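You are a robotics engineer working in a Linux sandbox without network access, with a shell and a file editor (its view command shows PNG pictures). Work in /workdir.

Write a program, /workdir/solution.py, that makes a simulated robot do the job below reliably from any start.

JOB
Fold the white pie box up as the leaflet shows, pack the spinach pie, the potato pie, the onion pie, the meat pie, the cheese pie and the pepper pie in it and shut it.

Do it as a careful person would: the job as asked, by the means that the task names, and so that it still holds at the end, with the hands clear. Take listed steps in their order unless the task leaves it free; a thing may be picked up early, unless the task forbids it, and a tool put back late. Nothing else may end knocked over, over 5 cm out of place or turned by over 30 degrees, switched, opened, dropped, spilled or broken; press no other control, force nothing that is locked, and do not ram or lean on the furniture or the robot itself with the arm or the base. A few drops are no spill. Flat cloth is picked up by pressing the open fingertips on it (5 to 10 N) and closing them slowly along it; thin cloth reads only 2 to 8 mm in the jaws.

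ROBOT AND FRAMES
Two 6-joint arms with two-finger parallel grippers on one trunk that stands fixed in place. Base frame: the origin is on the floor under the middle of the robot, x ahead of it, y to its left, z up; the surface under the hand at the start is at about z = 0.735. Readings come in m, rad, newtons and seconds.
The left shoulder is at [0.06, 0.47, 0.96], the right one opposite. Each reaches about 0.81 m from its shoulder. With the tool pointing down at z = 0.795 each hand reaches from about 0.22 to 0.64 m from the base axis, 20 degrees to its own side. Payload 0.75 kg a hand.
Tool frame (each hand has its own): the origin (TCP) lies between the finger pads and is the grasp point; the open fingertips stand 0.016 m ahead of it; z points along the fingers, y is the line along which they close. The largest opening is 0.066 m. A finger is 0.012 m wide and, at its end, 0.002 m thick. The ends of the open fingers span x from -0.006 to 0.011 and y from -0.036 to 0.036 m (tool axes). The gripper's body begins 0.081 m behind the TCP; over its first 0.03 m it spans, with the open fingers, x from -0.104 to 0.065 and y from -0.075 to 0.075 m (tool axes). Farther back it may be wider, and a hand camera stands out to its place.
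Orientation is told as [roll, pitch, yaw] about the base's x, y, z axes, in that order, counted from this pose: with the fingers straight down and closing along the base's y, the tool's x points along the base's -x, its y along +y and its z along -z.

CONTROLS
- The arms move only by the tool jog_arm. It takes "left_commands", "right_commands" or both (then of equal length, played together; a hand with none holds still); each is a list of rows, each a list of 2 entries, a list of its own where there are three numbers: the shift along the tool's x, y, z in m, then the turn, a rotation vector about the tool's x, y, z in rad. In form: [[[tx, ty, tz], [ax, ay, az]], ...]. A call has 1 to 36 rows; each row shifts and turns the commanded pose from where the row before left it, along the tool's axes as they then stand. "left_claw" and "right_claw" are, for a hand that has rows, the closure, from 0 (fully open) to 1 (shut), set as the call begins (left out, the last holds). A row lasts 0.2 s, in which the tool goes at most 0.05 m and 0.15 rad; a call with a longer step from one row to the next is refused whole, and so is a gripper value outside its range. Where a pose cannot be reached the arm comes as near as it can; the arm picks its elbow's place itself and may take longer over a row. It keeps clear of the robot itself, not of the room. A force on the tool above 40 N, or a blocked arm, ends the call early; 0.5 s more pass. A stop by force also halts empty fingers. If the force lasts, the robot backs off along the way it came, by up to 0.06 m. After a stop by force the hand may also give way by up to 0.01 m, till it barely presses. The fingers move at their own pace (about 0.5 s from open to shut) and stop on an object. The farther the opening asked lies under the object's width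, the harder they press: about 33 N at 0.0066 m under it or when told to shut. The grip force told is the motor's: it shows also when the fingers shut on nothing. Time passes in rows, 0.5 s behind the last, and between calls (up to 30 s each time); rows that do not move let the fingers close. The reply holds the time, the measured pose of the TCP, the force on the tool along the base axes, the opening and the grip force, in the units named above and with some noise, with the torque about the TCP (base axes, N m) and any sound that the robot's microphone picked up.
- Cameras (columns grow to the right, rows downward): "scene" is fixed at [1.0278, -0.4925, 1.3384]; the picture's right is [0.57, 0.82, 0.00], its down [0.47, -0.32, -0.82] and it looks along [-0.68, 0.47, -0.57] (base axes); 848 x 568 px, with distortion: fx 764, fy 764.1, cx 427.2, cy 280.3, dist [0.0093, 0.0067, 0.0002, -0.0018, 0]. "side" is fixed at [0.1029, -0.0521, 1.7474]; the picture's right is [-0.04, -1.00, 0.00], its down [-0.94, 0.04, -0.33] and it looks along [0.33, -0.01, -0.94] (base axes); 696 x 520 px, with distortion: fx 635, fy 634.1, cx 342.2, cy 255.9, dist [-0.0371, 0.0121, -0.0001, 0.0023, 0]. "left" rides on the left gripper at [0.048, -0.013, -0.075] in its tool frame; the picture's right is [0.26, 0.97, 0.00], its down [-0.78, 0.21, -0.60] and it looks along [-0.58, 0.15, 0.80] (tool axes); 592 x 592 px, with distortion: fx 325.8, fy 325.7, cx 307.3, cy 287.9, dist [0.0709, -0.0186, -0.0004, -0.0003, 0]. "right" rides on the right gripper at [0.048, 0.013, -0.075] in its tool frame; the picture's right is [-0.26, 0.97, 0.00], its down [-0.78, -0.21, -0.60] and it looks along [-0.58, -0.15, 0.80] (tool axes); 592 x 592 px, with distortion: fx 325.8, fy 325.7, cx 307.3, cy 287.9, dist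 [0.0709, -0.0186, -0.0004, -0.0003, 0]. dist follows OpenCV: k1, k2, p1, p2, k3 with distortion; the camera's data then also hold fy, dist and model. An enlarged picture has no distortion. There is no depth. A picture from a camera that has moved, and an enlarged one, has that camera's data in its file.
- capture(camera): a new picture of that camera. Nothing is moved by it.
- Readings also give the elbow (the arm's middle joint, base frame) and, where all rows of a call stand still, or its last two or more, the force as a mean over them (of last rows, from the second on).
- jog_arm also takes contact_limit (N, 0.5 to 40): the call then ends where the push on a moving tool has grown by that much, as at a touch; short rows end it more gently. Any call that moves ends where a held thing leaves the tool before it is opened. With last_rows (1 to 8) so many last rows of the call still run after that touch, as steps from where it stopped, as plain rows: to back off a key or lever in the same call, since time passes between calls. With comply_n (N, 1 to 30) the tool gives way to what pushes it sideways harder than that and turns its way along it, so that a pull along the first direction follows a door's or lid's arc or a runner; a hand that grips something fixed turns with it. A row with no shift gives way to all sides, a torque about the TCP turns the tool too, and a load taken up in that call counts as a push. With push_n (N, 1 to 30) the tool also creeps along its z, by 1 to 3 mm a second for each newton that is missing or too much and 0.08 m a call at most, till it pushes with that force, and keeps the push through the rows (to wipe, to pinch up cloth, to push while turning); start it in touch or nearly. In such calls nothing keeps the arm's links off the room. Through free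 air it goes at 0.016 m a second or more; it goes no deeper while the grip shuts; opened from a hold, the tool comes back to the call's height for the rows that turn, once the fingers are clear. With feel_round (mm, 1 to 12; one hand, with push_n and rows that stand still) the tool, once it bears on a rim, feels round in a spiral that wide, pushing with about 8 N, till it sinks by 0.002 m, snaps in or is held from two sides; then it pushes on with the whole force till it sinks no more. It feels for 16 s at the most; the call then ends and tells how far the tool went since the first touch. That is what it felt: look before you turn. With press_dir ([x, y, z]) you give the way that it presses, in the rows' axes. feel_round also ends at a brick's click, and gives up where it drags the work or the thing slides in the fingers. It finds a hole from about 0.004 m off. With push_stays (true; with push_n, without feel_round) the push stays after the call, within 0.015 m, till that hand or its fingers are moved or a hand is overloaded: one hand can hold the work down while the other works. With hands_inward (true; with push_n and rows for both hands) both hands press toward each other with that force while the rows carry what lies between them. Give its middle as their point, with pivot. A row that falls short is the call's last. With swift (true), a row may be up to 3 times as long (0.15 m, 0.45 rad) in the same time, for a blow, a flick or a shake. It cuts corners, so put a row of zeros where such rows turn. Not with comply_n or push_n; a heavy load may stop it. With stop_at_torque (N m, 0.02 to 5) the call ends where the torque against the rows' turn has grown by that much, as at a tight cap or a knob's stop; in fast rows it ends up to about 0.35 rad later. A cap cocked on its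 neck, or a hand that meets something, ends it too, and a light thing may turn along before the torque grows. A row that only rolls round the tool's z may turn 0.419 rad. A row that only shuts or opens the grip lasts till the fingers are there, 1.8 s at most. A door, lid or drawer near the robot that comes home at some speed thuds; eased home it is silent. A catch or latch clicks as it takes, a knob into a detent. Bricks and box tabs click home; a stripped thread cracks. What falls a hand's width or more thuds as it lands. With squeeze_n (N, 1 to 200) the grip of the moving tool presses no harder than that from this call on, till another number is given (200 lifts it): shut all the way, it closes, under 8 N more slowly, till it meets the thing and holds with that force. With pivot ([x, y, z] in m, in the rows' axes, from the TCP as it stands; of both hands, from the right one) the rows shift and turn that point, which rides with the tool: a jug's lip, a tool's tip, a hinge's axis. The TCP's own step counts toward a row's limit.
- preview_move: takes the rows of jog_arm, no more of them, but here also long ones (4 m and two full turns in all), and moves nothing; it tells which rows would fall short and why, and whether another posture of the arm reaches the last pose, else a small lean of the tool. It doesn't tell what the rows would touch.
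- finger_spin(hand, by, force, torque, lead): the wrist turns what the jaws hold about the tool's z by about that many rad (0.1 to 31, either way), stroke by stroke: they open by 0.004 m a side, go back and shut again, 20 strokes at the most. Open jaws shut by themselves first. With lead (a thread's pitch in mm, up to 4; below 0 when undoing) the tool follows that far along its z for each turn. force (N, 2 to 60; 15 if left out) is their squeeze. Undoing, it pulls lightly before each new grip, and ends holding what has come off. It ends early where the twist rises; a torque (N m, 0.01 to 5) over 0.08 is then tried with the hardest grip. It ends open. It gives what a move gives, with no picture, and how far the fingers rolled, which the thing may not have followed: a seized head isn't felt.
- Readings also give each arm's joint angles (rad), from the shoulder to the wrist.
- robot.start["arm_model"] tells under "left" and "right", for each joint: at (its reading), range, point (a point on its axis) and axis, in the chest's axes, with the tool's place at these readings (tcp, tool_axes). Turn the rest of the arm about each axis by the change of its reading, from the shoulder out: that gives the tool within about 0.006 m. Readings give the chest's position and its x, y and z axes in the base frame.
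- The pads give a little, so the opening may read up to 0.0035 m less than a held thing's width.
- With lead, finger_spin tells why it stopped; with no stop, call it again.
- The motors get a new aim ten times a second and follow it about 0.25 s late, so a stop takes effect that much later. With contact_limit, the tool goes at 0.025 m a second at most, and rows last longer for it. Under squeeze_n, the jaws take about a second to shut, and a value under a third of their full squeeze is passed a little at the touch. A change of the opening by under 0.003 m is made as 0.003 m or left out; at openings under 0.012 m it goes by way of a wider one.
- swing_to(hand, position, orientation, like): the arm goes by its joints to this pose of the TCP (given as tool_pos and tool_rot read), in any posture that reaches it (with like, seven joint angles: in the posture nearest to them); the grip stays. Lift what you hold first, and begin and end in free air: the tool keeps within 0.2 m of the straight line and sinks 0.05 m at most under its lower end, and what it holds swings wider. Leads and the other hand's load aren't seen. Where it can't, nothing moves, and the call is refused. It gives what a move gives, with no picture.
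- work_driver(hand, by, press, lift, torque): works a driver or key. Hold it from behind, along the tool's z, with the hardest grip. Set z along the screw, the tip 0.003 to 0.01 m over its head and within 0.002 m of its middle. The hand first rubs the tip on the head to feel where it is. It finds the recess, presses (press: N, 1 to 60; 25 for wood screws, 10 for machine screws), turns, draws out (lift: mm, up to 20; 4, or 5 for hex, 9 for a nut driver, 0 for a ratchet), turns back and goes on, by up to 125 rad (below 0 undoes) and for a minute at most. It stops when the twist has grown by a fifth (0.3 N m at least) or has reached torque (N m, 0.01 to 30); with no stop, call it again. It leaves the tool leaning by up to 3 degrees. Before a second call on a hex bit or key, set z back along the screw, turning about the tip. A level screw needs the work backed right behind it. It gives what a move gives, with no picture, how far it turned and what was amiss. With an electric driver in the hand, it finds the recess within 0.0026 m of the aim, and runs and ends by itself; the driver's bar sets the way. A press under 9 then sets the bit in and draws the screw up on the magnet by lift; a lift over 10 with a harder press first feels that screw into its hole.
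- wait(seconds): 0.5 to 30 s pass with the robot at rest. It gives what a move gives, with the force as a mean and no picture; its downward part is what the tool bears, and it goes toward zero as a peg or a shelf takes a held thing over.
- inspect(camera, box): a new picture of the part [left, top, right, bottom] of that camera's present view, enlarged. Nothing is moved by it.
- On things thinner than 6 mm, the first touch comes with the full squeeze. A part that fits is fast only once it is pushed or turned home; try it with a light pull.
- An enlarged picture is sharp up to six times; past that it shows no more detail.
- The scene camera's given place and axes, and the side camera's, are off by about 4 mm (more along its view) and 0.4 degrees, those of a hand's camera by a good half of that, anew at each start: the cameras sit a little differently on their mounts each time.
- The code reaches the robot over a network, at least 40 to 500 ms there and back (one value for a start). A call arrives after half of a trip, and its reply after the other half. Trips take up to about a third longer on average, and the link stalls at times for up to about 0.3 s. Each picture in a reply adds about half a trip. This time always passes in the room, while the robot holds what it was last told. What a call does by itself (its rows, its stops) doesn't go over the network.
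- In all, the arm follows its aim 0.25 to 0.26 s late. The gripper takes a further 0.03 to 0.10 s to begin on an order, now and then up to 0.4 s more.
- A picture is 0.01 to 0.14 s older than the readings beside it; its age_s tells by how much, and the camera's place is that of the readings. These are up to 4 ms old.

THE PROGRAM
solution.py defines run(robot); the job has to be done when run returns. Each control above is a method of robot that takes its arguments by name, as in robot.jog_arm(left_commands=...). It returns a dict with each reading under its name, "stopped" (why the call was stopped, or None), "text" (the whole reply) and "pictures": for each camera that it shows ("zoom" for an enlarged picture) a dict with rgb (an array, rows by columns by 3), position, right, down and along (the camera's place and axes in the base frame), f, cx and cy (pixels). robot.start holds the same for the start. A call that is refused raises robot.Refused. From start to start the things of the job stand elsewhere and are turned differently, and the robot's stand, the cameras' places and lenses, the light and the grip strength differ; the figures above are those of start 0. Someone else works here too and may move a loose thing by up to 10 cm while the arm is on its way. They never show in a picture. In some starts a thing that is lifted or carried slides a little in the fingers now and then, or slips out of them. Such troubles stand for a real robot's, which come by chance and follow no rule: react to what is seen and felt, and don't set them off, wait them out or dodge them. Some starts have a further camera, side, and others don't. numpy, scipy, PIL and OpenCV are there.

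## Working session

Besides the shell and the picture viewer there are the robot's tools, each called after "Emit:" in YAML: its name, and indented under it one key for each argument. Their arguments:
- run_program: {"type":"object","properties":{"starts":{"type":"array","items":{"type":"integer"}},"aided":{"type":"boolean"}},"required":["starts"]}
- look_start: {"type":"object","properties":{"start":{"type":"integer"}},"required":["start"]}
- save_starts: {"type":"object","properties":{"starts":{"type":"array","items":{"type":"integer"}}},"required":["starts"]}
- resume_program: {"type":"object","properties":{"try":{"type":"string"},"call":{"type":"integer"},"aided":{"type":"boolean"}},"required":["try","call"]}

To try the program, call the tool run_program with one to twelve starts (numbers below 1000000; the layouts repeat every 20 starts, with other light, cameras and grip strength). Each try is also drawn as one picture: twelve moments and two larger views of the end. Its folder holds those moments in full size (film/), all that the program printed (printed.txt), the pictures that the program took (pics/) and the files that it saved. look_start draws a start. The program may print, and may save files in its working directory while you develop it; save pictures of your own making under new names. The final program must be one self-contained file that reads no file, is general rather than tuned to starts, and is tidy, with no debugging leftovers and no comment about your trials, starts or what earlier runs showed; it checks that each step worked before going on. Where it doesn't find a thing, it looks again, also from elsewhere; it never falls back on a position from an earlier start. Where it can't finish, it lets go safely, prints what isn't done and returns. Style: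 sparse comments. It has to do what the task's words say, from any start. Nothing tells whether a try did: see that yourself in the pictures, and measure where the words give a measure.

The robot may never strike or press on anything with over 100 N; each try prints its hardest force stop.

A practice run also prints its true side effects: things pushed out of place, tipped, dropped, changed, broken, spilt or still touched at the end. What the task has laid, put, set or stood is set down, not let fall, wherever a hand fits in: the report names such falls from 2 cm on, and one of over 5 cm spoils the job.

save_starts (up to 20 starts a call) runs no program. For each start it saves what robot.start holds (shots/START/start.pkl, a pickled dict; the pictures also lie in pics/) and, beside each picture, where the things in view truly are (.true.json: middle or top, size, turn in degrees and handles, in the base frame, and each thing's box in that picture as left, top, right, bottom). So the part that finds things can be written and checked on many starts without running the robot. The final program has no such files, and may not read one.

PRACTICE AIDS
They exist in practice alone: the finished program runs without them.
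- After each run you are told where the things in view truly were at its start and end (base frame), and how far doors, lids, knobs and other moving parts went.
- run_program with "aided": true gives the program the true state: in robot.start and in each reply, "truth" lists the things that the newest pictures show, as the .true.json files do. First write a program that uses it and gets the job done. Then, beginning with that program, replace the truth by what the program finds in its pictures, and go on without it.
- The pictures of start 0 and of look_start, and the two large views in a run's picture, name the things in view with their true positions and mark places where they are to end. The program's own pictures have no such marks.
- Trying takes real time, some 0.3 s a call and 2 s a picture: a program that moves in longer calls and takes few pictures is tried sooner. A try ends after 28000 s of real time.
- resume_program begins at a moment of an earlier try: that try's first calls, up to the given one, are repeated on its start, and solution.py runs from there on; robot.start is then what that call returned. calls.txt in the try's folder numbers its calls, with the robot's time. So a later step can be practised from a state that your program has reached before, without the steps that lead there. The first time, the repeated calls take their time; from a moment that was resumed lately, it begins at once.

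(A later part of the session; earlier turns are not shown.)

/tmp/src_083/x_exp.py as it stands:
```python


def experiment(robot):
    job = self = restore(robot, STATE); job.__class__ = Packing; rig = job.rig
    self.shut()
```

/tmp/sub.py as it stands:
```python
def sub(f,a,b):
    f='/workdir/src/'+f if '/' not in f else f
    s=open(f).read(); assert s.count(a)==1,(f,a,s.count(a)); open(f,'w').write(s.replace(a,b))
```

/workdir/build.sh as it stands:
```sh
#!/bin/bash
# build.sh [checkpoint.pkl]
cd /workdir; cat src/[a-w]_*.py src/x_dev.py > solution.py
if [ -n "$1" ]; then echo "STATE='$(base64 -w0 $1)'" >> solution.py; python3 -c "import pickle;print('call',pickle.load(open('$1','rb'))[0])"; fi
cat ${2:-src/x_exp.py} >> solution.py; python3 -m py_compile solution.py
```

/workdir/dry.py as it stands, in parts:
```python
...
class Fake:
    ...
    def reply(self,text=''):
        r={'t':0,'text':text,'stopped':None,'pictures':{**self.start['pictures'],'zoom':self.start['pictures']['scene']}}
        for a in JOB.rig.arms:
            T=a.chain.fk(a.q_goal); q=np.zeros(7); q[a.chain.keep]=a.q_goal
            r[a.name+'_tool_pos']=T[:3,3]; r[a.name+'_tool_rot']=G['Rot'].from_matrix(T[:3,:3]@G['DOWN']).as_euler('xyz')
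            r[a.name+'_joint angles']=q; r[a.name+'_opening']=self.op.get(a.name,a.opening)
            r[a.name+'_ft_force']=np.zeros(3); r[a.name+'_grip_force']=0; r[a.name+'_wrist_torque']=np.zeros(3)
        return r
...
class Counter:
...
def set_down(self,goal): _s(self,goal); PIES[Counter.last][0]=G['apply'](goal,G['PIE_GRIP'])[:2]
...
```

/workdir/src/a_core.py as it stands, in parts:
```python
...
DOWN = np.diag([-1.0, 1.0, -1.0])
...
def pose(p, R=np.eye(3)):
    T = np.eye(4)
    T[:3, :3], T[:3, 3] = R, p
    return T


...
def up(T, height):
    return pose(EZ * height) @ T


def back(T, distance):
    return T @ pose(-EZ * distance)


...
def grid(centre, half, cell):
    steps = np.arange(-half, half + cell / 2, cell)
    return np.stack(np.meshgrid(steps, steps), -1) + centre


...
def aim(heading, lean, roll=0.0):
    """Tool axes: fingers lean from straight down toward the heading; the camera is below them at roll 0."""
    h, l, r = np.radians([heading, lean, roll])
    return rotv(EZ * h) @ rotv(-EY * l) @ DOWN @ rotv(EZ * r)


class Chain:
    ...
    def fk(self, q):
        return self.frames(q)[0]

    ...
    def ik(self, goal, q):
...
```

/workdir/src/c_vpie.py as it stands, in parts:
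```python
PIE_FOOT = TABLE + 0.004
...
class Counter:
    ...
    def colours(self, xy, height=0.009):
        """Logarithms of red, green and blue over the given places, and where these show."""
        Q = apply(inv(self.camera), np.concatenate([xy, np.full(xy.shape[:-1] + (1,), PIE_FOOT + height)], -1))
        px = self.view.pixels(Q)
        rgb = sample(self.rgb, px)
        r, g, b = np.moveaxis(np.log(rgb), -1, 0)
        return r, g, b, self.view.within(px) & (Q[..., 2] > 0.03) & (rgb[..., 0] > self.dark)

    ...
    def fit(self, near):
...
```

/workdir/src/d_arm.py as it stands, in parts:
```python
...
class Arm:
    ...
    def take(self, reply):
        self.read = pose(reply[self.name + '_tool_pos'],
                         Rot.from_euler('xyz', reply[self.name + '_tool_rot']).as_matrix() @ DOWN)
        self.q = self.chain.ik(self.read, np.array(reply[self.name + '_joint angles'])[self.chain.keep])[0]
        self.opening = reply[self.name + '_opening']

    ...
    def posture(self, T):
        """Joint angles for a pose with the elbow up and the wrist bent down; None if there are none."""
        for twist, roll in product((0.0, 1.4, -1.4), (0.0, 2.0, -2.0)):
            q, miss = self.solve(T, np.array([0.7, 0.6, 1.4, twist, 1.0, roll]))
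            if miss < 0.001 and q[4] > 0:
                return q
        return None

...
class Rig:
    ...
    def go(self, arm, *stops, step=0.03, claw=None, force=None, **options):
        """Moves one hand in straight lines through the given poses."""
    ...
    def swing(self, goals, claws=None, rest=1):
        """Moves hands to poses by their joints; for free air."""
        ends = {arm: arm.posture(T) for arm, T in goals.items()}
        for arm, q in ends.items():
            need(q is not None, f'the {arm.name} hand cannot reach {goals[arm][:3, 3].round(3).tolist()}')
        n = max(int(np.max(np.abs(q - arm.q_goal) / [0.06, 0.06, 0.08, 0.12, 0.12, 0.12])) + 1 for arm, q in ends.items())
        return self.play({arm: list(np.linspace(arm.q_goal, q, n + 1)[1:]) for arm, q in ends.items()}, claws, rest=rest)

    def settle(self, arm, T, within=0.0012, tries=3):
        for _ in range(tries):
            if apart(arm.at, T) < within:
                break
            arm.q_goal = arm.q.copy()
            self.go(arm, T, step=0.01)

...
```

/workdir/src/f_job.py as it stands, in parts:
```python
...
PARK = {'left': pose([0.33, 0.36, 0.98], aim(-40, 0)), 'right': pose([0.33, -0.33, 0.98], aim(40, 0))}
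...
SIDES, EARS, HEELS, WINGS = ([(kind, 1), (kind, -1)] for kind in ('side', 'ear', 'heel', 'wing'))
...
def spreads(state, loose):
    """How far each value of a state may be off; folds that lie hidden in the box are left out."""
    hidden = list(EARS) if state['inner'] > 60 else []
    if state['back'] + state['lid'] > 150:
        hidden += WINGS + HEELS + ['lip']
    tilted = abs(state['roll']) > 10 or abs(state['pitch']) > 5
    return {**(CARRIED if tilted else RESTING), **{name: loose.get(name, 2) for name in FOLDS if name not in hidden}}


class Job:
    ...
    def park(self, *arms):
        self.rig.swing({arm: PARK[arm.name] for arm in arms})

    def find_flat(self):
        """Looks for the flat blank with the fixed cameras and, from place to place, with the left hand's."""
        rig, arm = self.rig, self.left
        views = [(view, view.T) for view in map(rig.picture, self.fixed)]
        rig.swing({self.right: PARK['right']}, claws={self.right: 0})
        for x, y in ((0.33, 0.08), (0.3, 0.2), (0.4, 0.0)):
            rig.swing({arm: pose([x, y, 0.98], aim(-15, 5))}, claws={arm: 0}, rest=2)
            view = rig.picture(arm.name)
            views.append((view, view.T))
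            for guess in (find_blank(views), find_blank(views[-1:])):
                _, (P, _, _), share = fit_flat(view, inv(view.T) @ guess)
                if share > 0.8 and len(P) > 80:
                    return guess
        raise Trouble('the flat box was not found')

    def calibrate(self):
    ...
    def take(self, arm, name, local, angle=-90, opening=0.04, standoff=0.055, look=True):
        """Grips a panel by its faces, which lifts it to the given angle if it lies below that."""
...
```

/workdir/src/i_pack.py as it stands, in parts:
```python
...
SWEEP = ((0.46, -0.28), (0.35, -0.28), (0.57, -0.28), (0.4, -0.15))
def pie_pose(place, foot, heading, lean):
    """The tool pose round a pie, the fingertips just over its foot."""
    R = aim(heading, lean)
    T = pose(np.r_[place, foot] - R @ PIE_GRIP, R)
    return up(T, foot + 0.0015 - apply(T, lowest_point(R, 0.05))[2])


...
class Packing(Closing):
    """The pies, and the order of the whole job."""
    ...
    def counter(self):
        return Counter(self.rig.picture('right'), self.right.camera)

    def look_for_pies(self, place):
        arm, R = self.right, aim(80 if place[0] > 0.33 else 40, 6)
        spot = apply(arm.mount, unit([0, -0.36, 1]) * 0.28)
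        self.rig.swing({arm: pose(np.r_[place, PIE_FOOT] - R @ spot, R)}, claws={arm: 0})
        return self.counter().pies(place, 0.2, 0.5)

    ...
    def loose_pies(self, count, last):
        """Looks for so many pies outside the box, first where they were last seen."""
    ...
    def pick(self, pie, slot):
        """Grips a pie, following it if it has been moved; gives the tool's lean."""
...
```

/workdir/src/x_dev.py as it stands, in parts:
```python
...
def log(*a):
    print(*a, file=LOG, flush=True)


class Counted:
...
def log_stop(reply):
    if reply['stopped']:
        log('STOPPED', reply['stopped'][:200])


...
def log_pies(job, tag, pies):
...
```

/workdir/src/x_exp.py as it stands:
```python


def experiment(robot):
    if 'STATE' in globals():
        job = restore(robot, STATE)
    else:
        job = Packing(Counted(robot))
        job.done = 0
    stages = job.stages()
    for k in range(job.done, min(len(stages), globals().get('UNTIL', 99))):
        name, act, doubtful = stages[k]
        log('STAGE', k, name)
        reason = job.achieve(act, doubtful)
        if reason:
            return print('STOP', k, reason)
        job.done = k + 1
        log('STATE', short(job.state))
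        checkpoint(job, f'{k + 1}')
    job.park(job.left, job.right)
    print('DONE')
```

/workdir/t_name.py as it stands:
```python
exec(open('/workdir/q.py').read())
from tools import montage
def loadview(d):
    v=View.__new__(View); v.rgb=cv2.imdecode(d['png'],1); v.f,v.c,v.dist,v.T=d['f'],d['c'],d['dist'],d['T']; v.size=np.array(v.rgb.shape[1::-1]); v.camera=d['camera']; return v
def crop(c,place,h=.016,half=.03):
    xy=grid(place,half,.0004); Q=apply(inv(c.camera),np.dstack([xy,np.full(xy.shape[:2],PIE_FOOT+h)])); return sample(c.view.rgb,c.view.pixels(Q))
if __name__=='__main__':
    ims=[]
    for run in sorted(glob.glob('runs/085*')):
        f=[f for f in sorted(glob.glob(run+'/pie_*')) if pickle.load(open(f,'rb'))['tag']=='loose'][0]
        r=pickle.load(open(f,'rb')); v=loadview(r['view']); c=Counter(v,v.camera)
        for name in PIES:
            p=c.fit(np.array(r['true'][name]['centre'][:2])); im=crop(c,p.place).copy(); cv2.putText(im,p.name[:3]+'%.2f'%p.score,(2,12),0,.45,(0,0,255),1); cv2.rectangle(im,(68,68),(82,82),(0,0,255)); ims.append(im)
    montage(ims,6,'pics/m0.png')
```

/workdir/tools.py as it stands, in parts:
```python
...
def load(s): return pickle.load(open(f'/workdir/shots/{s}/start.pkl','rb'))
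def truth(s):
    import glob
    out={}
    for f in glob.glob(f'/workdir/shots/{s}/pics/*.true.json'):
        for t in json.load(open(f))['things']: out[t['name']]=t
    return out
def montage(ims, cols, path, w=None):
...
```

```bash
cd /workdir && python3 - <<'E'
exec(open('/tmp/sub.py').read())
sub('d_arm.py','''    def settle(self''','''    def unbend(self, arm, T):
        """Takes a nearly straight arm to a pose by the robot's own joint move, since rows could bend its elbow either way."""
        q = arm.posture(T)
        goal = arm.chain.fk(q)
        for _ in range(5):
            if arm.q[2] < 0.55:
                with suppress(self.robot.Refused):
                    self.take(self.robot.swing_to(hand=arm.name, position=goal[:3, 3].tolist(), like=np.insert(q, 2, 0).tolist(),
                                                  orientation=Rot.from_matrix(goal[:3, :3] @ DOWN).as_euler('xyz').tolist()))
                    log_stop(self.reply)  # dev
                    arm.cmd, arm.q_cmd = (arm.read.copy(), arm.q.copy()) if self.reply['stopped'] else (goal, q)
                    arm.q_goal = arm.q_cmd.copy()

    def settle(self''')
sub('f_job.py','''        rig.swing({self.right: PARK['right']}, claws={self.right: 0})
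''','''        rig.unbend(arm, pose([0.33, 0.1, 0.98], aim(-15, 5)))
        rig.unbend(self.right, PARK['right'])
        rig.swing({self.right: PARK['right']}, claws={self.right: 0})
''')
sub('f_job.py','''    hidden = list(EARS) if state['inner'] > 60 else []
''','''    hidden = [name for name in (*EARS, 'top', 'inner') if state['inner'] > 60 and name not in loose]
''')
E
cat > /tmp/expw.py <<'E'


def experiment(robot):
    job = Packing(Counted(robot))
    rig, arm = job.rig, job.right
    log('q0', job.left.q)
    job.calibrate()
    log('lag', job.left.lag[:, 0] * 1000, job.right.lag[:, 0] * 1000)
    job.park(job.left)
    job.look_for_pies((0.46, -0.28))
    tr = {k[:-4]: np.array(t['centre'][:2]) for k, t in rig.robot.truth.items() if k.endswith(' pie')}
    mid = np.mean(list(tr.values()), 0)
    x = mid[0] + (0.185 if mid[0] < 0.47 else -0.185)
    pies = job.loose_pies(6, [])
    job.state['y'] += 0.1
    job.state['yaw'] = 0
    spots = []
    for name, y in (('potato', -0.235), ('meat' if mid[0] > 0.47 else 'cheese', -0.32)):
        pie = min(pies, key=lambda p: np.linalg.norm(p.place - tr[name]))
        try:
            lean = job.pick(pie, 3)
        except Trouble as t:
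            log(t)
            continue
        start = arm.goal
        goal = pose([x - pie.place[0], y - pie.place[1], -0.003]) @ start
        rig.go(arm, up(start, 0.045), up(goal, 0.048), step=0.02)
        job.set_down(goal)
        spots.append(np.array([x, y]))
    for place in list(SWEEP) + [(x, -0.28)]:
        job.look_for_pies(place)
        c = job.counter()
        log_pies(job, 'loose', c.pies(place, 0.2, 0.3))
    for spot in spots:
        for standoff in (0.075, 0.04):
            rig.swing({arm: back(pie_pose(spot, PIE_FOOT, 85, 14), standoff)}, claws={arm: 0})
            log_pies(job, 'close', [job.counter().fit(spot)])
        rig.go(arm, back(arm.goal, 0.05))
    print('DONE')
E
./build.sh "" /tmp/expw.py; grep -n "'top'" src/*.py | cut -c1-170
```

```text
src/b_box.py:18:        'top': ('front', ((0, -140.7), (-1, 0)), both([(88.6, -147.3), (89, -140.7)])),
src/b_box.py:19:        'inner': ('top', ((0, -147.3), (-1, 0)), both([(85.7, -187.3), (88.6, -147.3)])),
src/f_job.py:35:    hidden = [name for name in (*EARS, 'top', 'inner') if state['inner'] > 60 and name not in loose]
src/f_job.py:135:        wider = {key: value if key in (*POSE_KEYS, 'top', 'inner') else max(value, 12) for key, value in spread.items()}
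src/g_fold.py:168:        self.move({**station, WALL: 91, 'front': 50, 'top': 0, 'inner': 5}, dict(front=88, inner=0))
src/g_fold.py:178:        fresh = self.state['top'] + self.state['inner'] < 40
src/g_fold.py:183:                return self.against('inner', {**self.state, 'front': front, 'top': bend * 0.75, 'inner': bend * 0.25}, R, -45, radius, 0.04)
src/g_fold.py:196:        self.state.update({'front': 90, 'top': 66, 'inner': 114, **dict.fromkeys(EARS + SIDES, 90)})
src/g_fold.py:210:        self.approach(left, lambda: self.tip(45, 40, 60, aim(-90, 25)), {'top': 5, 'inner': 5})
src/g_fold.py:234:        if self.state['front'] < 84 or self.state['top'] + self.state['inner'] < 165:
src/g_fold.py:251:        need(self.state['front'] > 84 and self.state['top'] + self.state['inner'] > 165, 'the front does not stay rolled')
src/i_pack.py:182:                ('rolling the front', self.close_front, [WALL, 'front', 'top', 'inner']),
src/x_dev.py:61:NAMES = {'front wall': 'front', 'wall top': 'top', 'inner wall': 'inner', 'back wall': 'back', 'lid': 'lid', 'lid flap': 'lip'}
src/x_dev.py:84:             (NAMES[k] in ('front', 'top', 'inner', 'back', 'lid', 'lip') or NAMES[k][0] == 'side')]
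```

Emit:
run_program:
  starts: [50,67,51,44]
  aided: true

```text
start 50: the program ran to its end; ended at 14 s after 9 calls; force stops 6, the hardest at 40 N; side effects: none; picture: runs/089_start50/film.png
truly, at the start (base frame, m): white pie box middle [0.447, 0.036, 0.736], turned 16.0 degrees; spinach pie middle [0.331, -0.232, 0.75], turned -100.0 degrees; white pie box inside top [0.447, 0.038, 0.738], turned 16.0 degrees; potato pie middle [0.411, -0.239, 0.75], turned -91.0 degrees; onion pie middle [0.491, -0.245, 0.75], turned -82.0 degrees; meat pie middle [0.329, -0.312, 0.75], turned -100.0 degrees; cheese pie middle [0.408, -0.319, 0.75], turned -91.0 degrees; pepper pie middle [0.488, -0.325, 0.75], turned -82.0 degrees; bowl grommet middle [0.337, -0.45, 0.755], turned -90.0 degrees; baking tray middle [0.411, -0.279, 0.739], turned -94.0 degrees; pierced wind cover middle [0.432, -0.455, 0.77], turned -90.0 degrees; brass shaft sleeve middle [0.332, -0.53, 0.775], turned -90.0 degrees; white pie box left side middle [0.339, 0.004, 0.736], turned to 0.0 degrees (shut 90.0, open 0.0); white pie box left front ear middle [0.373, -0.111, 0.736], turned to -0.0 degrees (shut 90.0, open 0.0); clay pipe bowl middle [0.412, -0.555, 0.772], turned -90.0 degrees; white pie box left back ear middle [0.306, 0.117, 0.736], turned to 0.0 degrees (shut 90.0, open 0.0)
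truly, at the end (base frame, m): white pie box middle [0.447, 0.036, 0.736], turned 16.0 degrees; spinach pie middle [0.331, -0.232, 0.75], turned -100.0 degrees; white pie box inside top [0.447, 0.038, 0.738], turned 16.0 degrees; potato pie middle [0.411, -0.239, 0.75], turned -91.0 degrees; onion pie middle [0.491, -0.245, 0.75], turned -82.0 degrees; meat pie middle [0.329, -0.312, 0.75], turned -100.0 degrees; cheese pie middle [0.408, -0.319, 0.75], turned -91.0 degrees; pepper pie middle [0.488, -0.325, 0.75], turned -82.0 degrees; white pie box left side middle [0.339, 0.004, 0.736], turned to 0.0 degrees (shut 90.0, open 0.0); white pie box left back ear middle [0.306, 0.117, 0.736], turned to 0.0 degrees (shut 90.0, open 0.0); baking tray middle [0.411, -0.279, 0.739], turned -94.0 degrees; bowl grommet middle [0.337, -0.45, 0.755], turned -90.0 degrees; white pie box back wall middle [0.414, 0.15, 0.736], turned to -0.0 degrees (shut 90.0, open 0.0); white pie box left front ear middle [0.373, -0.111, 0.736], turned to -0.0 degrees (shut 90.0, open 0.0); pierced wind cover middle [0.432, -0.455, 0.77], turned -90.0 degrees; white pie box front wall middle [0.481, -0.077, 0.736], turned to -0.0 degrees (shut 90.0, open 0.0)
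truly, parts that move: white pie box left side turns from 90 (shut) to 0 (open) degrees: 0 at the start, 0 to 0 on the way, 0 at the end; white pie box left front ear turns from 90 (shut) to 0 (open) degrees: -0 at the start, -0 to -0 on the way, -0 at the end; white pie box left back ear turns from 90 (shut) to 0 (open) degrees: 0 at the start, 0 to 0 on the way, 0 at the end; white pie box front wall turns from 90 (shut) to 0 (open) degrees: -0 at the start, -0 to -0 on the way, -0 at the end; white pie box back wall turns from 90 (shut) to 0 (open) degrees: -0 at the start, -0 to -0 on the way, -0 at the end; white pie box wall top turns from 90 (shut) to 0 (open) degrees: 0 at the start, 0 to 0 on the way, 0 at the end
EXC

start 67: the program ran to its end; ended at 164 s after 104 calls; force stops 0; side effects: none; picture: runs/089_start67/film.png
truly, at the start (base frame, m): white pie box middle [0.439, 0.042, 0.736], turned 3.0 degrees; spinach pie middle [0.48, -0.206, 0.75], turned -96.0 degrees; white pie box inside top [0.439, 0.043, 0.738], turned 3.0 degrees; potato pie middle [0.56, -0.206, 0.75], turned -87.0 degrees; onion pie middle [0.64, -0.207, 0.75], turned -78.0 degrees; meat pie middle [0.484, -0.286, 0.75], turned -96.0 degrees; cheese pie middle [0.564, -0.286, 0.75], turned -87.0 degrees; pepper pie middle [0.644, -0.286, 0.75], turned -78.0 degrees; bowl grommet middle [0.387, -0.4, 0.755], turned -90.0 degrees; pierced wind cover middle [0.482, -0.405, 0.77], turned -90.0 degrees; white pie box left side middle [0.326, 0.035, 0.736], turned to 0.0 degrees (shut 90.0, open 0.0); brass shaft sleeve middle [0.382, -0.48, 0.775], turned -90.0 degrees; baking tray middle [0.564, -0.246, 0.739], turned -90.0 degrees; white pie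 box inner wall middle [0.448, -0.126, 0.736], turned to 0.0 degrees (shut 90.0, open 0.0); clay pipe bowl middle [0.462, -0.505, 0.772], turned -90.0 degrees; white pie box wall top middle [0.447, -0.101, 0.736], turned to 0.0 degrees (shut 90.0, open 0.0)
truly, at the end (base frame, m): white pie box middle [0.439, 0.042, 0.736], turned 3.0 degrees; spinach pie middle [0.48, -0.206, 0.75], turned -96.0 degrees; white pie box inside top [0.439, 0.043, 0.738], turned 3.0 degrees; potato pie middle [0.376, -0.235, 0.746], turned -87.0 degrees; onion pie middle [0.64, -0.207, 0.75], turned -78.0 degrees; meat pie middle [0.379, -0.318, 0.746], turned -95.0 degrees; cheese pie middle [0.564, -0.286, 0.75], turned -87.0 degrees; pepper pie middle [0.644, -0.286, 0.75], turned -78.0 degrees; bowl grommet middle [0.387, -0.4, 0.755], turned -90.0 degrees; pierced wind cover middle [0.482, -0.405, 0.77], turned -90.0 degrees; brass shaft sleeve middle [0.382, -0.48, 0.775], turned -90.0 degrees; clay pipe bowl middle [0.462, -0.505, 0.772], turned -90.0 degrees; baking tray middle [0.564, -0.246, 0.739], turned -90.0 degrees; glazed shaft bead middle [0.397, -0.565, 0.762], turned -90.0 degrees; white pie box inner wall middle [0.448, -0.126, 0.736], turned to 0.0 degrees (shut 90.0, open 0.0); white pie box lid flap middle [0.42, 0.381, 0.736], turned to 0.0 degrees (shut 90.0, open 0.0)
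truly, parts that move: white pie box left side turns from 90 (shut) to 0 (open) degrees: 0 at the start, 0 to 0 on the way, 0 at the end; white pie box inner wall turns from 90 (shut) to 0 (open) degrees: 0 at the start, 0 to 0 on the way, 0 at the end; white pie box wall top turns from 90 (shut) to 0 (open) degrees: 0 at the start, 0 to 0 on the way, 0 at the end; white pie box left front ear turns from 90 (shut) to 0 (open) degrees: -0 at the start, -0 to -0 on the way, -0 at the end; white pie box left back ear turns from 90 (shut) to 0 (open) degrees: 0 at the start, 0 to 0 on the way, 0 at the end; white pie box front wall turns from 90 (shut) to 0 (open) degrees: -0 at the start, -0 to -0 on the way, -0 at the end; white pie box back wall turns from 90 (shut) to 0 (open) degrees: -0 at the start, -0 to -0 on the way, -0 at the end; white pie box lid turns from 90 (shut) to 0 (open) degrees: 0 at the start, 0 to 0 on the way, 0 at the end
DONE

start 51: the program ran to its end; ended at 160 s after 104 calls; force stops 0; side effects: none; picture: runs/089_start51/film.png
truly, at the start (base frame, m): white pie box middle [0.386, 0.034, 0.736], turned -20.0 degrees; spinach pie middle [0.457, -0.249, 0.75], turned -94.0 degrees; white pie box inside top [0.386, 0.036, 0.738], turned -20.0 degrees; potato pie middle [0.537, -0.247, 0.75], turned -85.0 degrees; onion pie middle [0.617, -0.245, 0.75], turned -76.0 degrees; meat pie middle [0.463, -0.329, 0.75], turned -94.0 degrees; cheese pie middle [0.543, -0.327, 0.75], turned -85.0 degrees; pepper pie middle [0.623, -0.324, 0.75], turned -76.0 degrees; pierced wind cover middle [0.382, -0.455, 0.77], turned -90.0 degrees; clay pipe bowl middle [0.362, -0.555, 0.772], turned -90.0 degrees; bowl grommet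 middle [0.287, -0.45, 0.755], turned -90.0 degrees; brass shaft sleeve middle [0.282, -0.53, 0.775], turned -90.0 degrees; ash plate middle [0.492, -0.535, 0.751], turned -90.0 degrees; baking tray middle [0.542, -0.287, 0.739], turned -88.0 degrees; white pie box left side middle [0.279, 0.072, 0.736], turned to 0.0 degrees (shut 90.0, open 0.0); white pie box left front ear middle [0.239, -0.041, 0.736], turned to -0.0 degrees (shut 90.0, open 0.0)
truly, at the end (base frame, m): white pie box middle [0.386, 0.034, 0.736], turned -20.0 degrees; spinach pie middle [0.457, -0.249, 0.75], turned -94.0 degrees; white pie box inside top [0.386, 0.036, 0.738], turned -20.0 degrees; potato pie middle [0.361, -0.232, 0.746], turned -86.0 degrees; onion pie middle [0.617, -0.245, 0.75], turned -76.0 degrees; meat pie middle [0.367, -0.317, 0.746], turned -94.0 degrees; cheese pie middle [0.543, -0.327, 0.75], turned -85.0 degrees; pepper pie middle [0.623, -0.324, 0.75], turned -76.0 degrees; pierced wind cover middle [0.382, -0.455, 0.77], turned -90.0 degrees; bowl grommet middle [0.287, -0.45, 0.755], turned -90.0 degrees; brass shaft sleeve middle [0.282, -0.53, 0.775], turned -90.0 degrees; baking tray middle [0.542, -0.287, 0.739], turned -88.0 degrees; clay pipe bowl middle [0.362, -0.555, 0.772], turned -90.0 degrees; white pie box inner wall middle [0.329, -0.124, 0.736], turned to 0.0 degrees (shut 90.0, open 0.0); ash plate middle [0.492, -0.535, 0.751], turned -90.0 degrees; white pie box left lid wing middle [0.367, 0.29, 0.736], turned to 0.0 degrees (shut 90.0, open 0.0)
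truly, parts that move: white pie box left side turns from 90 (shut) to 0 (open) degrees: 0 at the start, 0 to 0 on the way, 0 at the end; white pie box left front ear turns from 90 (shut) to 0 (open) degrees: -0 at the start, -0 to -0 on the way, -0 at the end; white pie box inner wall turns from 90 (shut) to 0 (open) degrees: 0 at the start, 0 to 0 on the way, 0 at the end; white pie box left back ear turns from 90 (shut) to 0 (open) degrees: 0 at the start, 0 to 0 on the way, 0 at the end; white pie box back wall turns from 90 (shut) to 0 (open) degrees: -0 at the start, -0 to -0 on the way, -0 at the end; white pie box front wall turns from 90 (shut) to 0 (open) degrees: -0 at the start, -0 to -0 on the way, -0 at the end; white pie box wall top turns from 90 (shut) to 0 (open) degrees: 0 at the start, 0 to 0 on the way, 0 at the end; white pie box right side turns from 90 (shut) to 0 (open) degrees: 0 at the start, 0 to 0 on the way, 0 at the end
DONE

start 44: the program ran to its end; ended at 205 s after 104 calls; force stops 0; side effects: none; picture: runs/089_start44/film.png
truly, at the start (base frame, m): white pie box middle [0.408, 0.109, 0.736], turned 39.0 degrees; spinach pie middle [0.372, -0.209, 0.75], turned -109.0 degrees; white pie box inside top [0.407, 0.11, 0.738], turned 39.0 degrees; potato pie middle [0.45, -0.227, 0.75], turned -100.0 degrees; onion pie middle [0.528, -0.246, 0.75], turned -91.0 degrees; meat pie middle [0.357, -0.288, 0.75], turned -109.0 degrees; cheese pie middle [0.435, -0.306, 0.75], turned -100.0 degrees; pepper pie middle [0.513, -0.324, 0.75], turned -91.0 degrees; white pie box left side middle [0.32, 0.038, 0.736], turned to 0.0 degrees (shut 90.0, open 0.0); white pie box left front ear middle [0.396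, -0.055, 0.736], turned to 0.0 degrees (shut 90.0, open 0.0); pierced wind cover middle [0.432, -0.455, 0.77], turned -90.0 degrees; white pie box left back ear middle [0.247, 0.13, 0.736], turned to 0.0 degrees (shut 90.0, open 0.0); clay pipe bowl middle [0.412, -0.555, 0.772], turned -90.0 degrees; bowl grommet middle [0.337, -0.45, 0.755], turned -90.0 degrees; brass shaft sleeve middle [0.332, -0.53, 0.775], turned -90.0 degrees; white pie box front wall middle [0.482, 0.017, 0.736], turned to -0.0 degrees (shut 90.0, open 0.0)
truly, at the end (base frame, m): white pie box middle [0.408, 0.109, 0.736], turned 39.0 degrees; spinach pie middle [0.372, -0.209, 0.75], turned -109.0 degrees; white pie box inside top [0.407, 0.11, 0.738], turned 39.0 degrees; potato pie middle [0.625, -0.225, 0.746], turned -102.0 degrees; onion pie middle [0.528, -0.246, 0.75], turned -91.0 degrees; meat pie middle [0.357, -0.288, 0.75], turned -109.0 degrees; cheese pie middle [0.629, -0.317, 0.746], turned -103.0 degrees; pepper pie middle [0.513, -0.324, 0.75], turned -91.0 degrees; baking tray middle [0.444, -0.267, 0.739], turned -103.0 degrees; ash plate middle [0.542, -0.535, 0.751], turned -90.0 degrees; pierced wind cover middle [0.432, -0.455, 0.77], turned -90.0 degrees; white pie box right lid wing middle [0.343, 0.357, 0.736], turned to 0.0 degrees (shut 90.0, open 0.0); white pie box lid middle [0.264, 0.29, 0.736], turned to 0.0 degrees (shut 90.0, open 0.0); white pie box lid flap middle [0.196, 0.374, 0.736], turned to 0.0 degrees (shut 90.0, open 0.0); white pie box right back ear middle [0.423, 0.272, 0.736], turned to 0.0 degrees (shut 90.0, open 0.0); white pie box back wall middle [0.334, 0.201, 0.736], turned to -0.0 degrees (shut 90.0, open 0.0)
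truly, parts that move: white pie box left side turns from 90 (shut) to 0 (open) degrees: 0 at the start, 0 to 0 on the way, 0 at the end; white pie box left front ear turns from 90 (shut) to 0 (open) degrees: 0 at the start, 0 to 0 on the way, 0 at the end; white pie box left back ear turns from 90 (shut) to 0 (open) degrees: 0 at the start, 0 to 0 on the way, 0 at the end; white pie box front wall turns from 90 (shut) to 0 (open) degrees: -0 at the start, -0 to -0 on the way, -0 at the end; white pie box back wall turns from 90 (shut) to 0 (open) degrees: -0 at the start, -0 to -0 on the way, -0 at the end; white pie box lid turns from 90 (shut) to 0 (open) degrees: 0 at the start, 0 to 0 on the way, 0 at the end; white pie box left lid wing turns from 90 (shut) to 0 (open) degrees: 0 at the start, 0 to 0 on the way, 0 at the end; white pie box right back ear turns from 90 (shut) to 0 (open) degrees: 0 at the start, 0 to 0 on the way, 0 at the end
DONE
```

```bash
cd /workdir && head -16 runs/089_start50/log.txt | cut -c1-200; cat runs/089_start50/calls.txt; grep -h '^pies\|q0\|lag' runs/089_start{67,51,44}/log.txt | cut -c1-260
```

```text
q0 [1.12 0.93 0.13 0.   2.1  1.12]
STOPPED stopped (left hand): the force on the tool passed its limit at 40 N (the readings are from after the stop); the commanded pose is now the measured one
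STOPPED stopped (left hand): the force on the tool passed its limit at 40 N (the readings are from after the stop); the commanded pose is now the measured one
STOPPED stopped (left hand): the force on the tool passed its limit at 40 N (the readings are from after the stop); the commanded pose is now the measured one
STOPPED stopped (left hand): the force on the tool passed its limit at 40 N (the readings are from after the stop); the commanded pose is now the measured one
STOPPED stopped (left hand): the force on the tool passed its limit at 40 N (the readings are from after the stop); the commanded pose is now the measured one
STOPPED stopped in row 4 (left hand): the force on the tool passed its limit at 40 N (the readings are from after the stop); the commanded pose is now the measured one
Traceback (most recent call last):
  File "solution.py", line 2047, in run
    experiment(robot)
    ~~~~~~~~~~^^^^^^^
  File "solution.py", line 2057, in experiment
    job.calibrate()
    ~~~~~~~~~~~~~^^
  File "solution.py", line 1062, in calibrate
    rig, survey = self.rig, Survey(self.rig.arms, self.find_flat())
1 0.3 s capture
2 0.8 s capture
3 2.9 s swing_to
4 4.7 s swing_to
5 6.4 s swing_to
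6 8.2 s swing_to
7 10.1 s swing_to
8 12.6 s jog_arm
9 14.3 s jog_arm
q0 [ 0.99  0.72  0.63 -0.    1.81  0.99]
lag [ 2.5   0.21 -7.61 -4.05  1.84  8.33] [ -0.45 -13.05   7.76   3.21  -4.01  -0.45]
pies 50 loose spi(0.76 480,-209 e0,-3) pot(0.76 561,-208 e1,-2) pot(0.72 468,-409 e-16,-123 IS meat) mea(0.70 481,-289 e-3,-3) oni(0.67 643,-289 e-1,-3 IS pepper) che(0.63 561,-289 e-3,-3) oni(0.54 640,-209 e0,-2)
pies 53 close 90 20 pot(0.75 561,-209 e1,-3)
pies 55 close 90 20 pot(0.80 561,-209 e1,-3)
pies 67 close 90 20 mea(0.81 481,-288 e-3,-2)
pies 69 close 85 20 mea(0.86 482,-286 e-2,-0)
pies 82 loose oni(0.61 641,-289 e-3,-3 IS pepper) spi(0.58 560,-290 e-4,-4 IS cheese) mea(0.58 377,-323 e-2,-5) spi(0.56 479,-209 e-1,-3) pot(0.42 377,-249 e1,-14) spi(0.39 483,-398 e104,-80 IS meat) oni(0.37 409,-336 e30,-18 IS meat)
pies 85 loose mea(0.79 375,-322 e-4,-4) pot(0.72 468,-408 e89,-90 IS meat) pot(0.62 374,-247 e-2,-12) spi(0.52 481,-210 e1,-4)
pies 88 loose che(0.62 561,-289 e-3,-3) oni(0.61 640,-289 e-4,-3 IS pepper) oni(0.54 639,-209 e-1,-2) mea(0.37 408,-253 e32,-18 IS potato) pot(0.32 759,-151 e119,56 IS onion)
pies 91 loose spi(0.76 480,-208 e0,-2) pot(0.44 377,-236 e1,-1) mea(0.35 561,-289 e-3,-3 IS cheese)
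pies 94 loose mea(0.76 376,-322 e-3,-4) che(0.71 561,-288 e-3,-2) pot(0.65 375,-246 e-1,-11) mea(0.65 474,-401 e95,-83) spi(0.57 481,-209 e1,-3)
pies 96 close pot(0.76 375,-246 e-1,-11)
pies 98 close pot(0.78 374,-246 e-2,-11)
pies 101 close mea(0.87 375,-324 e-4,-6)
pies 103 close mea(0.83 376,-324 e-3,-6)
q0 [ 1.09  0.52  0.87 -0.    1.77  1.09]
lag [ 2.89 -6.87 -0.31 -3.61 -1.25  3.82] [ -1.11 -11.9   -0.52   7.58  -1.76  -2.98]
pies 48 loose spi(0.89 454,-251 e-3,-2) mea(0.84 455,-331 e-8,-2) pot(0.82 534,-249 e-3,-2) pep(0.82 615,-325 e-8,-1) che(0.81 536,-327 e-7,-0) oni(0.77 613,-246 e-4,-1)
pies 51 close 90 26 pot(0.83 533,-248 e-4,-1)
pies 53 close 90 26 pot(0.87 534,-247 e-3,0)
pies 67 close 90 26 mea(0.86 456,-329 e-7,-0)
pies 69 close 85 26 mea(0.90 457,-327 e-6,2)
pies 82 loose spi(0.81 452,-252 e-5,-3) pep(0.81 615,-325 e-8,-1) che(0.71 535,-328 e-8,-1) mea(0.50 360,-318 e-7,-1) pot(0.48 356,-241 e-5,-9) pot(0.44 383,-294 e16,23 IS meat) pot(0.41 385,-341 e18,-24 IS meat) pot(0.40 591,-391 e-32,-67 IS pepper)
pies 85 loose che(0.79 534,-328 e-9,-1) spi(0.74 453,-253 e-4,-4) pot(0.60 356,-236 e-5,-4) pot(0.52 382,-345 e15,-28 IS meat) mea(0.38 358,-320 e-9,-3) pot(0.36 221,-299 e-146,18 IS meat) pot(0.30 221,-225 e-140,7)
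pies 88 loose spi(0.90 454,-252 e-3,-3) che(0.80 536,-327 e-7,-0) oni(0.76 612,-246 e-5,-1) pep(0.74 615,-325 e-8,-1) pot(0.43 626,-390 e3,-66 IS pepper) pot(0.38 730,-167 e113,78 IS onion) pot(0.32 686,-172 e69,73 IS onion) pot(0.31 369,-243 e8,-11)
pies 91 loose spi(0.75 453,-251 e-4,-2) pot(0.53 381,-228 e20,4) pot(0.44 235,-141 e-126,91) pot(0.41 222,-102 e-139,130) pot(0.40 587,-182 e-30,63 IS onion)
pies 94 loose spi(0.81 453,-253 e-4,-4) che(0.79 534,-328 e-9,-1) pot(0.59 356,-236 e-5,-4) pot(0.53 382,-345 e15,-28 IS meat) pot(0.40 221,-291 e-146,26 IS meat) mea(0.39 358,-319 e-9,-2)
pies 96 close pot(0.73 356,-234 e-5,-2)
pies 98 close pot(0.75 356,-234 e-5,-2)
pies 101 close mea(0.68 358,-321 e-9,-4)
pies 103 close mea(0.75 358,-320 e-9,-3)
q0 [1.12 0.65 1.   0.   1.51 1.11]
lag [ 2.41 -6.24 -3.02 -3.83  3.32  5.77] [ -1.69 -10.01  -0.44   9.89  -1.39  -0.47]
pies 46 loose mea(0.86 358,-294 e1,-6) pot(0.81 454,-236 e4,-9) che(0.81 436,-312 e1,-6) pep(0.78 514,-330 e1,-6) spi(0.77 376,-217 e4,-8) oni(0.73 531,-254 e3,-8) pot(0.57 292,-279 e-65,9 IS meat) pot(0.51 340,-357 e-17,-69 IS meat)
pies 49 close 75 20 pot(0.82 454,-235 e4,-8)
pies 51 close 75 20 pot(0.86 455,-234 e5,-7)
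pies 67 close 75 20 che(0.88 437,-311 e2,-5)
pies 69 close 75 20 che(0.91 437,-310 e2,-4)
pies 82 loose mea(0.86 359,-294 e2,-6) pep(0.77 515,-330 e2,-6) oni(0.73 532,-254 e4,-8) pot(0.61 378,-216 e6,-7 IS spinach) pot(0.57 292,-285 e-65,3 IS meat) mea(0.45 592,-317 e-37,-0 IS cheese) pot(0.44 307,-214 e-65,-5 IS spinach) mea(0.34 601,-283 e-28,34 
pies 85 loose mea(0.79 359,-296 e2,-8) oni(0.78 519,-329 e6,-5 IS pepper) spi(0.77 377,-218 e5,-9) pot(0.52 343,-358 e-14,-70 IS meat) pot(0.51 464,-386 e-49,-62 IS pepper) pot(0.46 420,-376 e-93,-52 IS pepper) oni(0.43 532,-255 e4,-9) mea(0.42 279,-331 e-78,-
pies 88 loose pep(0.89 513,-329 e0,-5) oni(0.87 532,-254 e4,-8) pot(0.57 625,-240 e0,-15) spi(0.47 377,-216 e5,-7) pot(0.40 722,-290 e93,27 IS cheese) mea(0.34 590,-327 e-39,-10 IS cheese)
pies 91 loose oni(0.98 533,-252 e5,-6) spi(0.76 377,-216 e5,-7) pot(0.47 280,-97 e-92,112 IS spinach) pot(0.44 311,-194 e-61,15 IS spinach) pot(0.34 540,-187 e12,59 IS onion) pot(0.33 279,-173 e-93,36 IS spinach) pot(0.30 507,-179 e-21,67 IS onion)
pies 94 loose oni(0.94 532,-253 e4,-7) pot(0.75 628,-239 e3,-14) pep(0.51 514,-330 e1,-6) che(0.44 629,-324 e0,-7) pot(0.42 586,-337 e-43,-20 IS cheese) pot(0.41 722,-290 e93,27 IS cheese) pot(0.38 773,-288 e144,29 IS cheese) mea(0.32 622,-358 e-7,-41 IS chees
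pies 96 close pot(0.81 630,-234 e5,-9)
pies 98 close pot(0.86 629,-236 e4,-11)
pies 101 close che(0.96 629,-326 e0,-9)
pies 103 close che(0.95 630,-326 e1,-9)
```

```bash
cd /workdir && cat > /tmp/exp50.py <<'E'


def experiment(robot):
    job = Packing(Counted(robot))
    rig, arm = job.rig, job.left
    def show(tag):
        r = rig.reply
        log(tag, 'q', np.array(r['left_joint angles']), 'F', r['left_ft_force'], 'p', r['left_tool_pos'], (r.get('stopped') or '')[:30])
    def to(q, tag):
        goal = arm.chain.fk(q)
        try:
            rig.take(rig.robot.swing_to(hand=arm.name, position=goal[:3, 3].tolist(), like=np.insert(q, 2, 0).tolist(),
                                        orientation=Rot.from_matrix(goal[:3, :3] @ DOWN).as_euler('xyz').tolist()))
        except robot.Refused as e:
            log('refused', e)
        show(f'{tag} {q}')
    show('start')
    q0 = np.array(robot.start['left_joint angles'])[arm.chain.keep]
    for ds, de, e0 in ((0.1, 0.33, 0.15), (0.07, 0.33, 0.22), (0.1, 0.33, 0.26), (0.04, 0.33, 0.3), (0.1, 0.33, 0.19)):
        for k in range(3):
            q = np.array(rig.reply['left_joint angles'])[arm.chain.keep]
            if q[2] < 0.42:
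                to(q + [0, ds, de, 0, -ds - de, 0], 'out')
        for k in range(2):
            q = q0.copy(); q[2] = e0
            to(q, 'in')
            if not rig.reply['stopped']:
                break
    print('DONE')
E
./build.sh "" /tmp/exp50.py
```

```text
(no output)
```

Emit:
run_program:
  starts: [50]
  aided: true

```text
start 50: the program ran to its end; ended at 16 s after 10 calls; force stops 0; side effects: none; picture: runs/090_start50/film.png
truly, at the start (base frame, m): white pie box middle [0.447, 0.036, 0.736], turned 16.0 degrees; spinach pie middle [0.331, -0.232, 0.75], turned -100.0 degrees; white pie box inside top [0.447, 0.038, 0.738], turned 16.0 degrees; potato pie middle [0.411, -0.239, 0.75], turned -91.0 degrees; onion pie middle [0.491, -0.245, 0.75], turned -82.0 degrees; meat pie middle [0.329, -0.312, 0.75], turned -100.0 degrees; cheese pie middle [0.408, -0.319, 0.75], turned -91.0 degrees; pepper pie middle [0.488, -0.325, 0.75], turned -82.0 degrees; bowl grommet middle [0.337, -0.45, 0.755], turned -90.0 degrees; baking tray middle [0.411, -0.279, 0.739], turned -94.0 degrees; pierced wind cover middle [0.432, -0.455, 0.77], turned -90.0 degrees; brass shaft sleeve middle [0.332, -0.53, 0.775], turned -90.0 degrees; white pie box left side middle [0.339, 0.004, 0.736], turned to 0.0 degrees (shut 90.0, open 0.0); white pie box left front ear middle [0.373, -0.111, 0.736], turned to -0.0 degrees (shut 90.0, open 0.0); clay pipe bowl middle [0.412, -0.555, 0.772], turned -90.0 degrees; white pie box left back ear middle [0.306, 0.117, 0.736], turned to 0.0 degrees (shut 90.0, open 0.0)
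truly, at the end (base frame, m): white pie box middle [0.447, 0.036, 0.736], turned 16.0 degrees; spinach pie middle [0.331, -0.232, 0.75], turned -100.0 degrees; white pie box inside top [0.447, 0.038, 0.738], turned 16.0 degrees; potato pie middle [0.411, -0.239, 0.75], turned -91.0 degrees; onion pie middle [0.491, -0.245, 0.75], turned -82.0 degrees; meat pie middle [0.329, -0.312, 0.75], turned -100.0 degrees; cheese pie middle [0.408, -0.319, 0.75], turned -91.0 degrees; pepper pie middle [0.488, -0.325, 0.75], turned -82.0 degrees; bowl grommet middle [0.337, -0.45, 0.755], turned -90.0 degrees; baking tray middle [0.411, -0.279, 0.739], turned -94.0 degrees; white pie box left side middle [0.339, 0.004, 0.736], turned to 0.0 degrees (shut 90.0, open 0.0); pierced wind cover middle [0.432, -0.455, 0.77], turned -90.0 degrees; brass shaft sleeve middle [0.332, -0.53, 0.775], turned -90.0 degrees; white pie box left front ear middle [0.373, -0.111, 0.736], turned to -0.0 degrees (shut 90.0, open 0.0); white pie box left back ear middle [0.306, 0.117, 0.736], turned to 0.0 degrees (shut 90.0, open 0.0); clay pipe bowl middle [0.412, -0.555, 0.772], turned -90.0 degrees
truly, parts that move: white pie box left side turns from 90 (shut) to 0 (open) degrees: 0 at the start, 0 to 0 on the way, 0 at the end; white pie box left front ear turns from 90 (shut) to 0 (open) degrees: -0 at the start, -0 to -0 on the way, -0 at the end; white pie box left back ear turns from 90 (shut) to 0 (open) degrees: 0 at the start, 0 to 0 on the way, 0 at the end; white pie box front wall turns from 90 (shut) to 0 (open) degrees: -0 at the start, -0 to -0 on the way, -0 at the end; white pie box wall top turns from 90 (shut) to 0 (open) degrees: 0 at the start, 0 to 0 on the way, 0 at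 the end; white pie box inner wall turns from 90 (shut) to 0 (open) degrees: 0 at the start, 0 to 0 on the way, 0 at the end; white pie box back wall turns from 90 (shut) to 0 (open) degrees: -0 at the start, -0 to -0 on the way, -0 at the end
DONE
```

```bash
cd /workdir && cut -c1-200 runs/090_start50/log.txt
```

```text
start q [1.13 0.9  0.   0.19 0.   2.07 1.12] F [0.6, -0.2, -2.4] p [0.29, -0.0115, 1.0375] 
out [1.13 1.   0.52 0.   1.64 1.12] q [1.13 1.01 0.   0.52 0.   1.65 1.12] F [1.0, -2.4, 3.6] p [0.3087, -0.0535, 0.8848] 
in [1.13 0.9  0.15 0.   2.07 1.12] q [1.12 0.89 0.   0.24 0.   2.02 1.12] F [-0.8, 2.2, -3.0] p [0.2932, -0.0166, 1.0298] 
out [1.12 0.96 0.57 0.   1.62 1.12] q [1.13 0.97 0.   0.56 0.   1.63 1.12] F [1.4, -3.0, 2.7] p [0.3076, -0.0501, 0.8912] 
in [1.13 0.9  0.22 0.   2.07 1.12] q [1.12 0.92 0.   0.24 0.   2.06 1.12] F [-0.6, 3.0, -1.7] p [0.2912, -0.0117, 1.0134] 
out [1.12 1.02 0.57 0.   1.63 1.12] q [1.13 1.02 0.   0.58 0.   1.63 1.12] F [1.1, -3.2, 4.0] p [0.3051, -0.044, 0.8564] 
in [1.13 0.9  0.26 0.   2.07 1.12] q [1.13 0.92 0.   0.32 0.   2.04 1.12] F [3.6, -7.9, -0.9] p [0.288, -0.0107, 0.9937] 
out [1.13 0.96 0.65 0.   1.67 1.12] q [1.13 0.97 0.   0.66 0.   1.67 1.12] F [-6.2, 13.7, 0.0] p [0.2965, -0.0255, 0.866] 
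in [1.13 0.9  0.3  0.   2.07 1.12] q [1.13 0.96 0.   0.28 0.   2.08 1.13] F [-1.2, 1.3, -3.9] p [0.286, -0.0072, 0.9867] 
out [1.13 1.06 0.61 0.   1.65 1.13] q [1.13 1.07 0.   0.6  0.   1.67 1.13] F [-6.1, 13.9, 0.5] p [0.2962, -0.0273, 0.8244] 
in [1.13 0.9  0.19 0.   2.07 1.12] q [1.12 0.91 0.   0.24 0.   2.05 1.13] F [-1.2, 2.6, -1.0] p [0.2914, -0.0136, 1.0213] 
```

```bash
cd /workdir && python3 - <<'E'
exec(open('/tmp/sub.py').read())
s=open('src/d_arm.py').read()
a=s.index('    def unbend'); b=s.index('    def settle')
s=s[:a]+'''    def bend_elbow(self, arm):
        """Bends a straight elbow, which rows could bend either way. The shoulder turns along, or friction would read as a blow."""
        for _ in range(3):
            bend = min(0.55 - arm.angles[2], (arm.read[2, 3] - 0.8) / 0.48)
            if bend > 0.06:
                q = arm.angles + np.array([0, 0.25, 1, 0, -1.25, 0]) * bend
                T = arm.chain.fk(q)
                with suppress(self.robot.Refused):
                    self.take(self.robot.swing_to(hand=arm.name, position=T[:3, 3].tolist(), like=np.insert(q, 2, 0).tolist(),
                                                  orientation=Rot.from_matrix(T[:3, :3] @ DOWN).as_euler('xyz').tolist()))
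                    log_stop(self.reply)  # dev
                    arm.cmd, arm.q_cmd = (arm.read.copy(), arm.q.copy()) if self.reply['stopped'] else (T, q)
                    arm.q_goal = arm.q_cmd.copy()

'''+s[b:]
open('src/d_arm.py','w').write(s)
sub('d_arm.py','''        self.q = self.chain.ik(self.read, np.array(reply[self.name + '_joint angles'])[self.chain.keep])[0]
''','''        self.angles = np.array(reply[self.name + '_joint angles'])[self.chain.keep]
        self.q = self.chain.ik(self.read, self.angles)[0]
''')
sub('f_job.py','''        rig.unbend(arm, pose([0.33, 0.1, 0.98], aim(-15, 5)))
        rig.unbend(self.right, PARK['right'])
''','''        rig.bend_elbow(arm)
        rig.bend_elbow(self.right)
''')
E
./build.sh; cat > /tmp/v.py <<'E'
exec(open('/workdir/t_name.py').read().split("if __name__")[0])
ims=[]
for run in (67,51,44):
    fs=sorted(glob.glob(f'runs/089_start{run}/pie_*'))
    for f,k in ((fs[-5],'potato'),(fs[-5],'meat' if run!=44 else 'cheese'),(fs[-3],'potato'),(fs[-1],'meat' if run!=44 else 'cheese')):
        r=pickle.load(open(f,'rb')); v=loadview(r['view']); c=Counter(v,v.camera)
        p=np.array(r['true'][k]['centre'][:2]) if k in r['true'] else np.array([.37,-.3])
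        xy=grid(p,.05,.0005); R,G,B,s=c.colours(xy,.006)
        g=lambda a,lo,hi:np.dstack([np.clip((a-lo)/(hi-lo),0,1)*255]*3).astype(np.uint8)
        ims+=[crop(c,p,.006,.04),g(R-G,.2,1.2),g(G-B,.3,1.6),g(2*G-R-B,-.3,.9)]
montage([cv2.resize(np.ascontiguousarray(i).astype(np.uint8),(180,180)) for i in ims],8,'/tmp/m.png')
E
python3 /tmp/v.py
```

```text
(no output)
```

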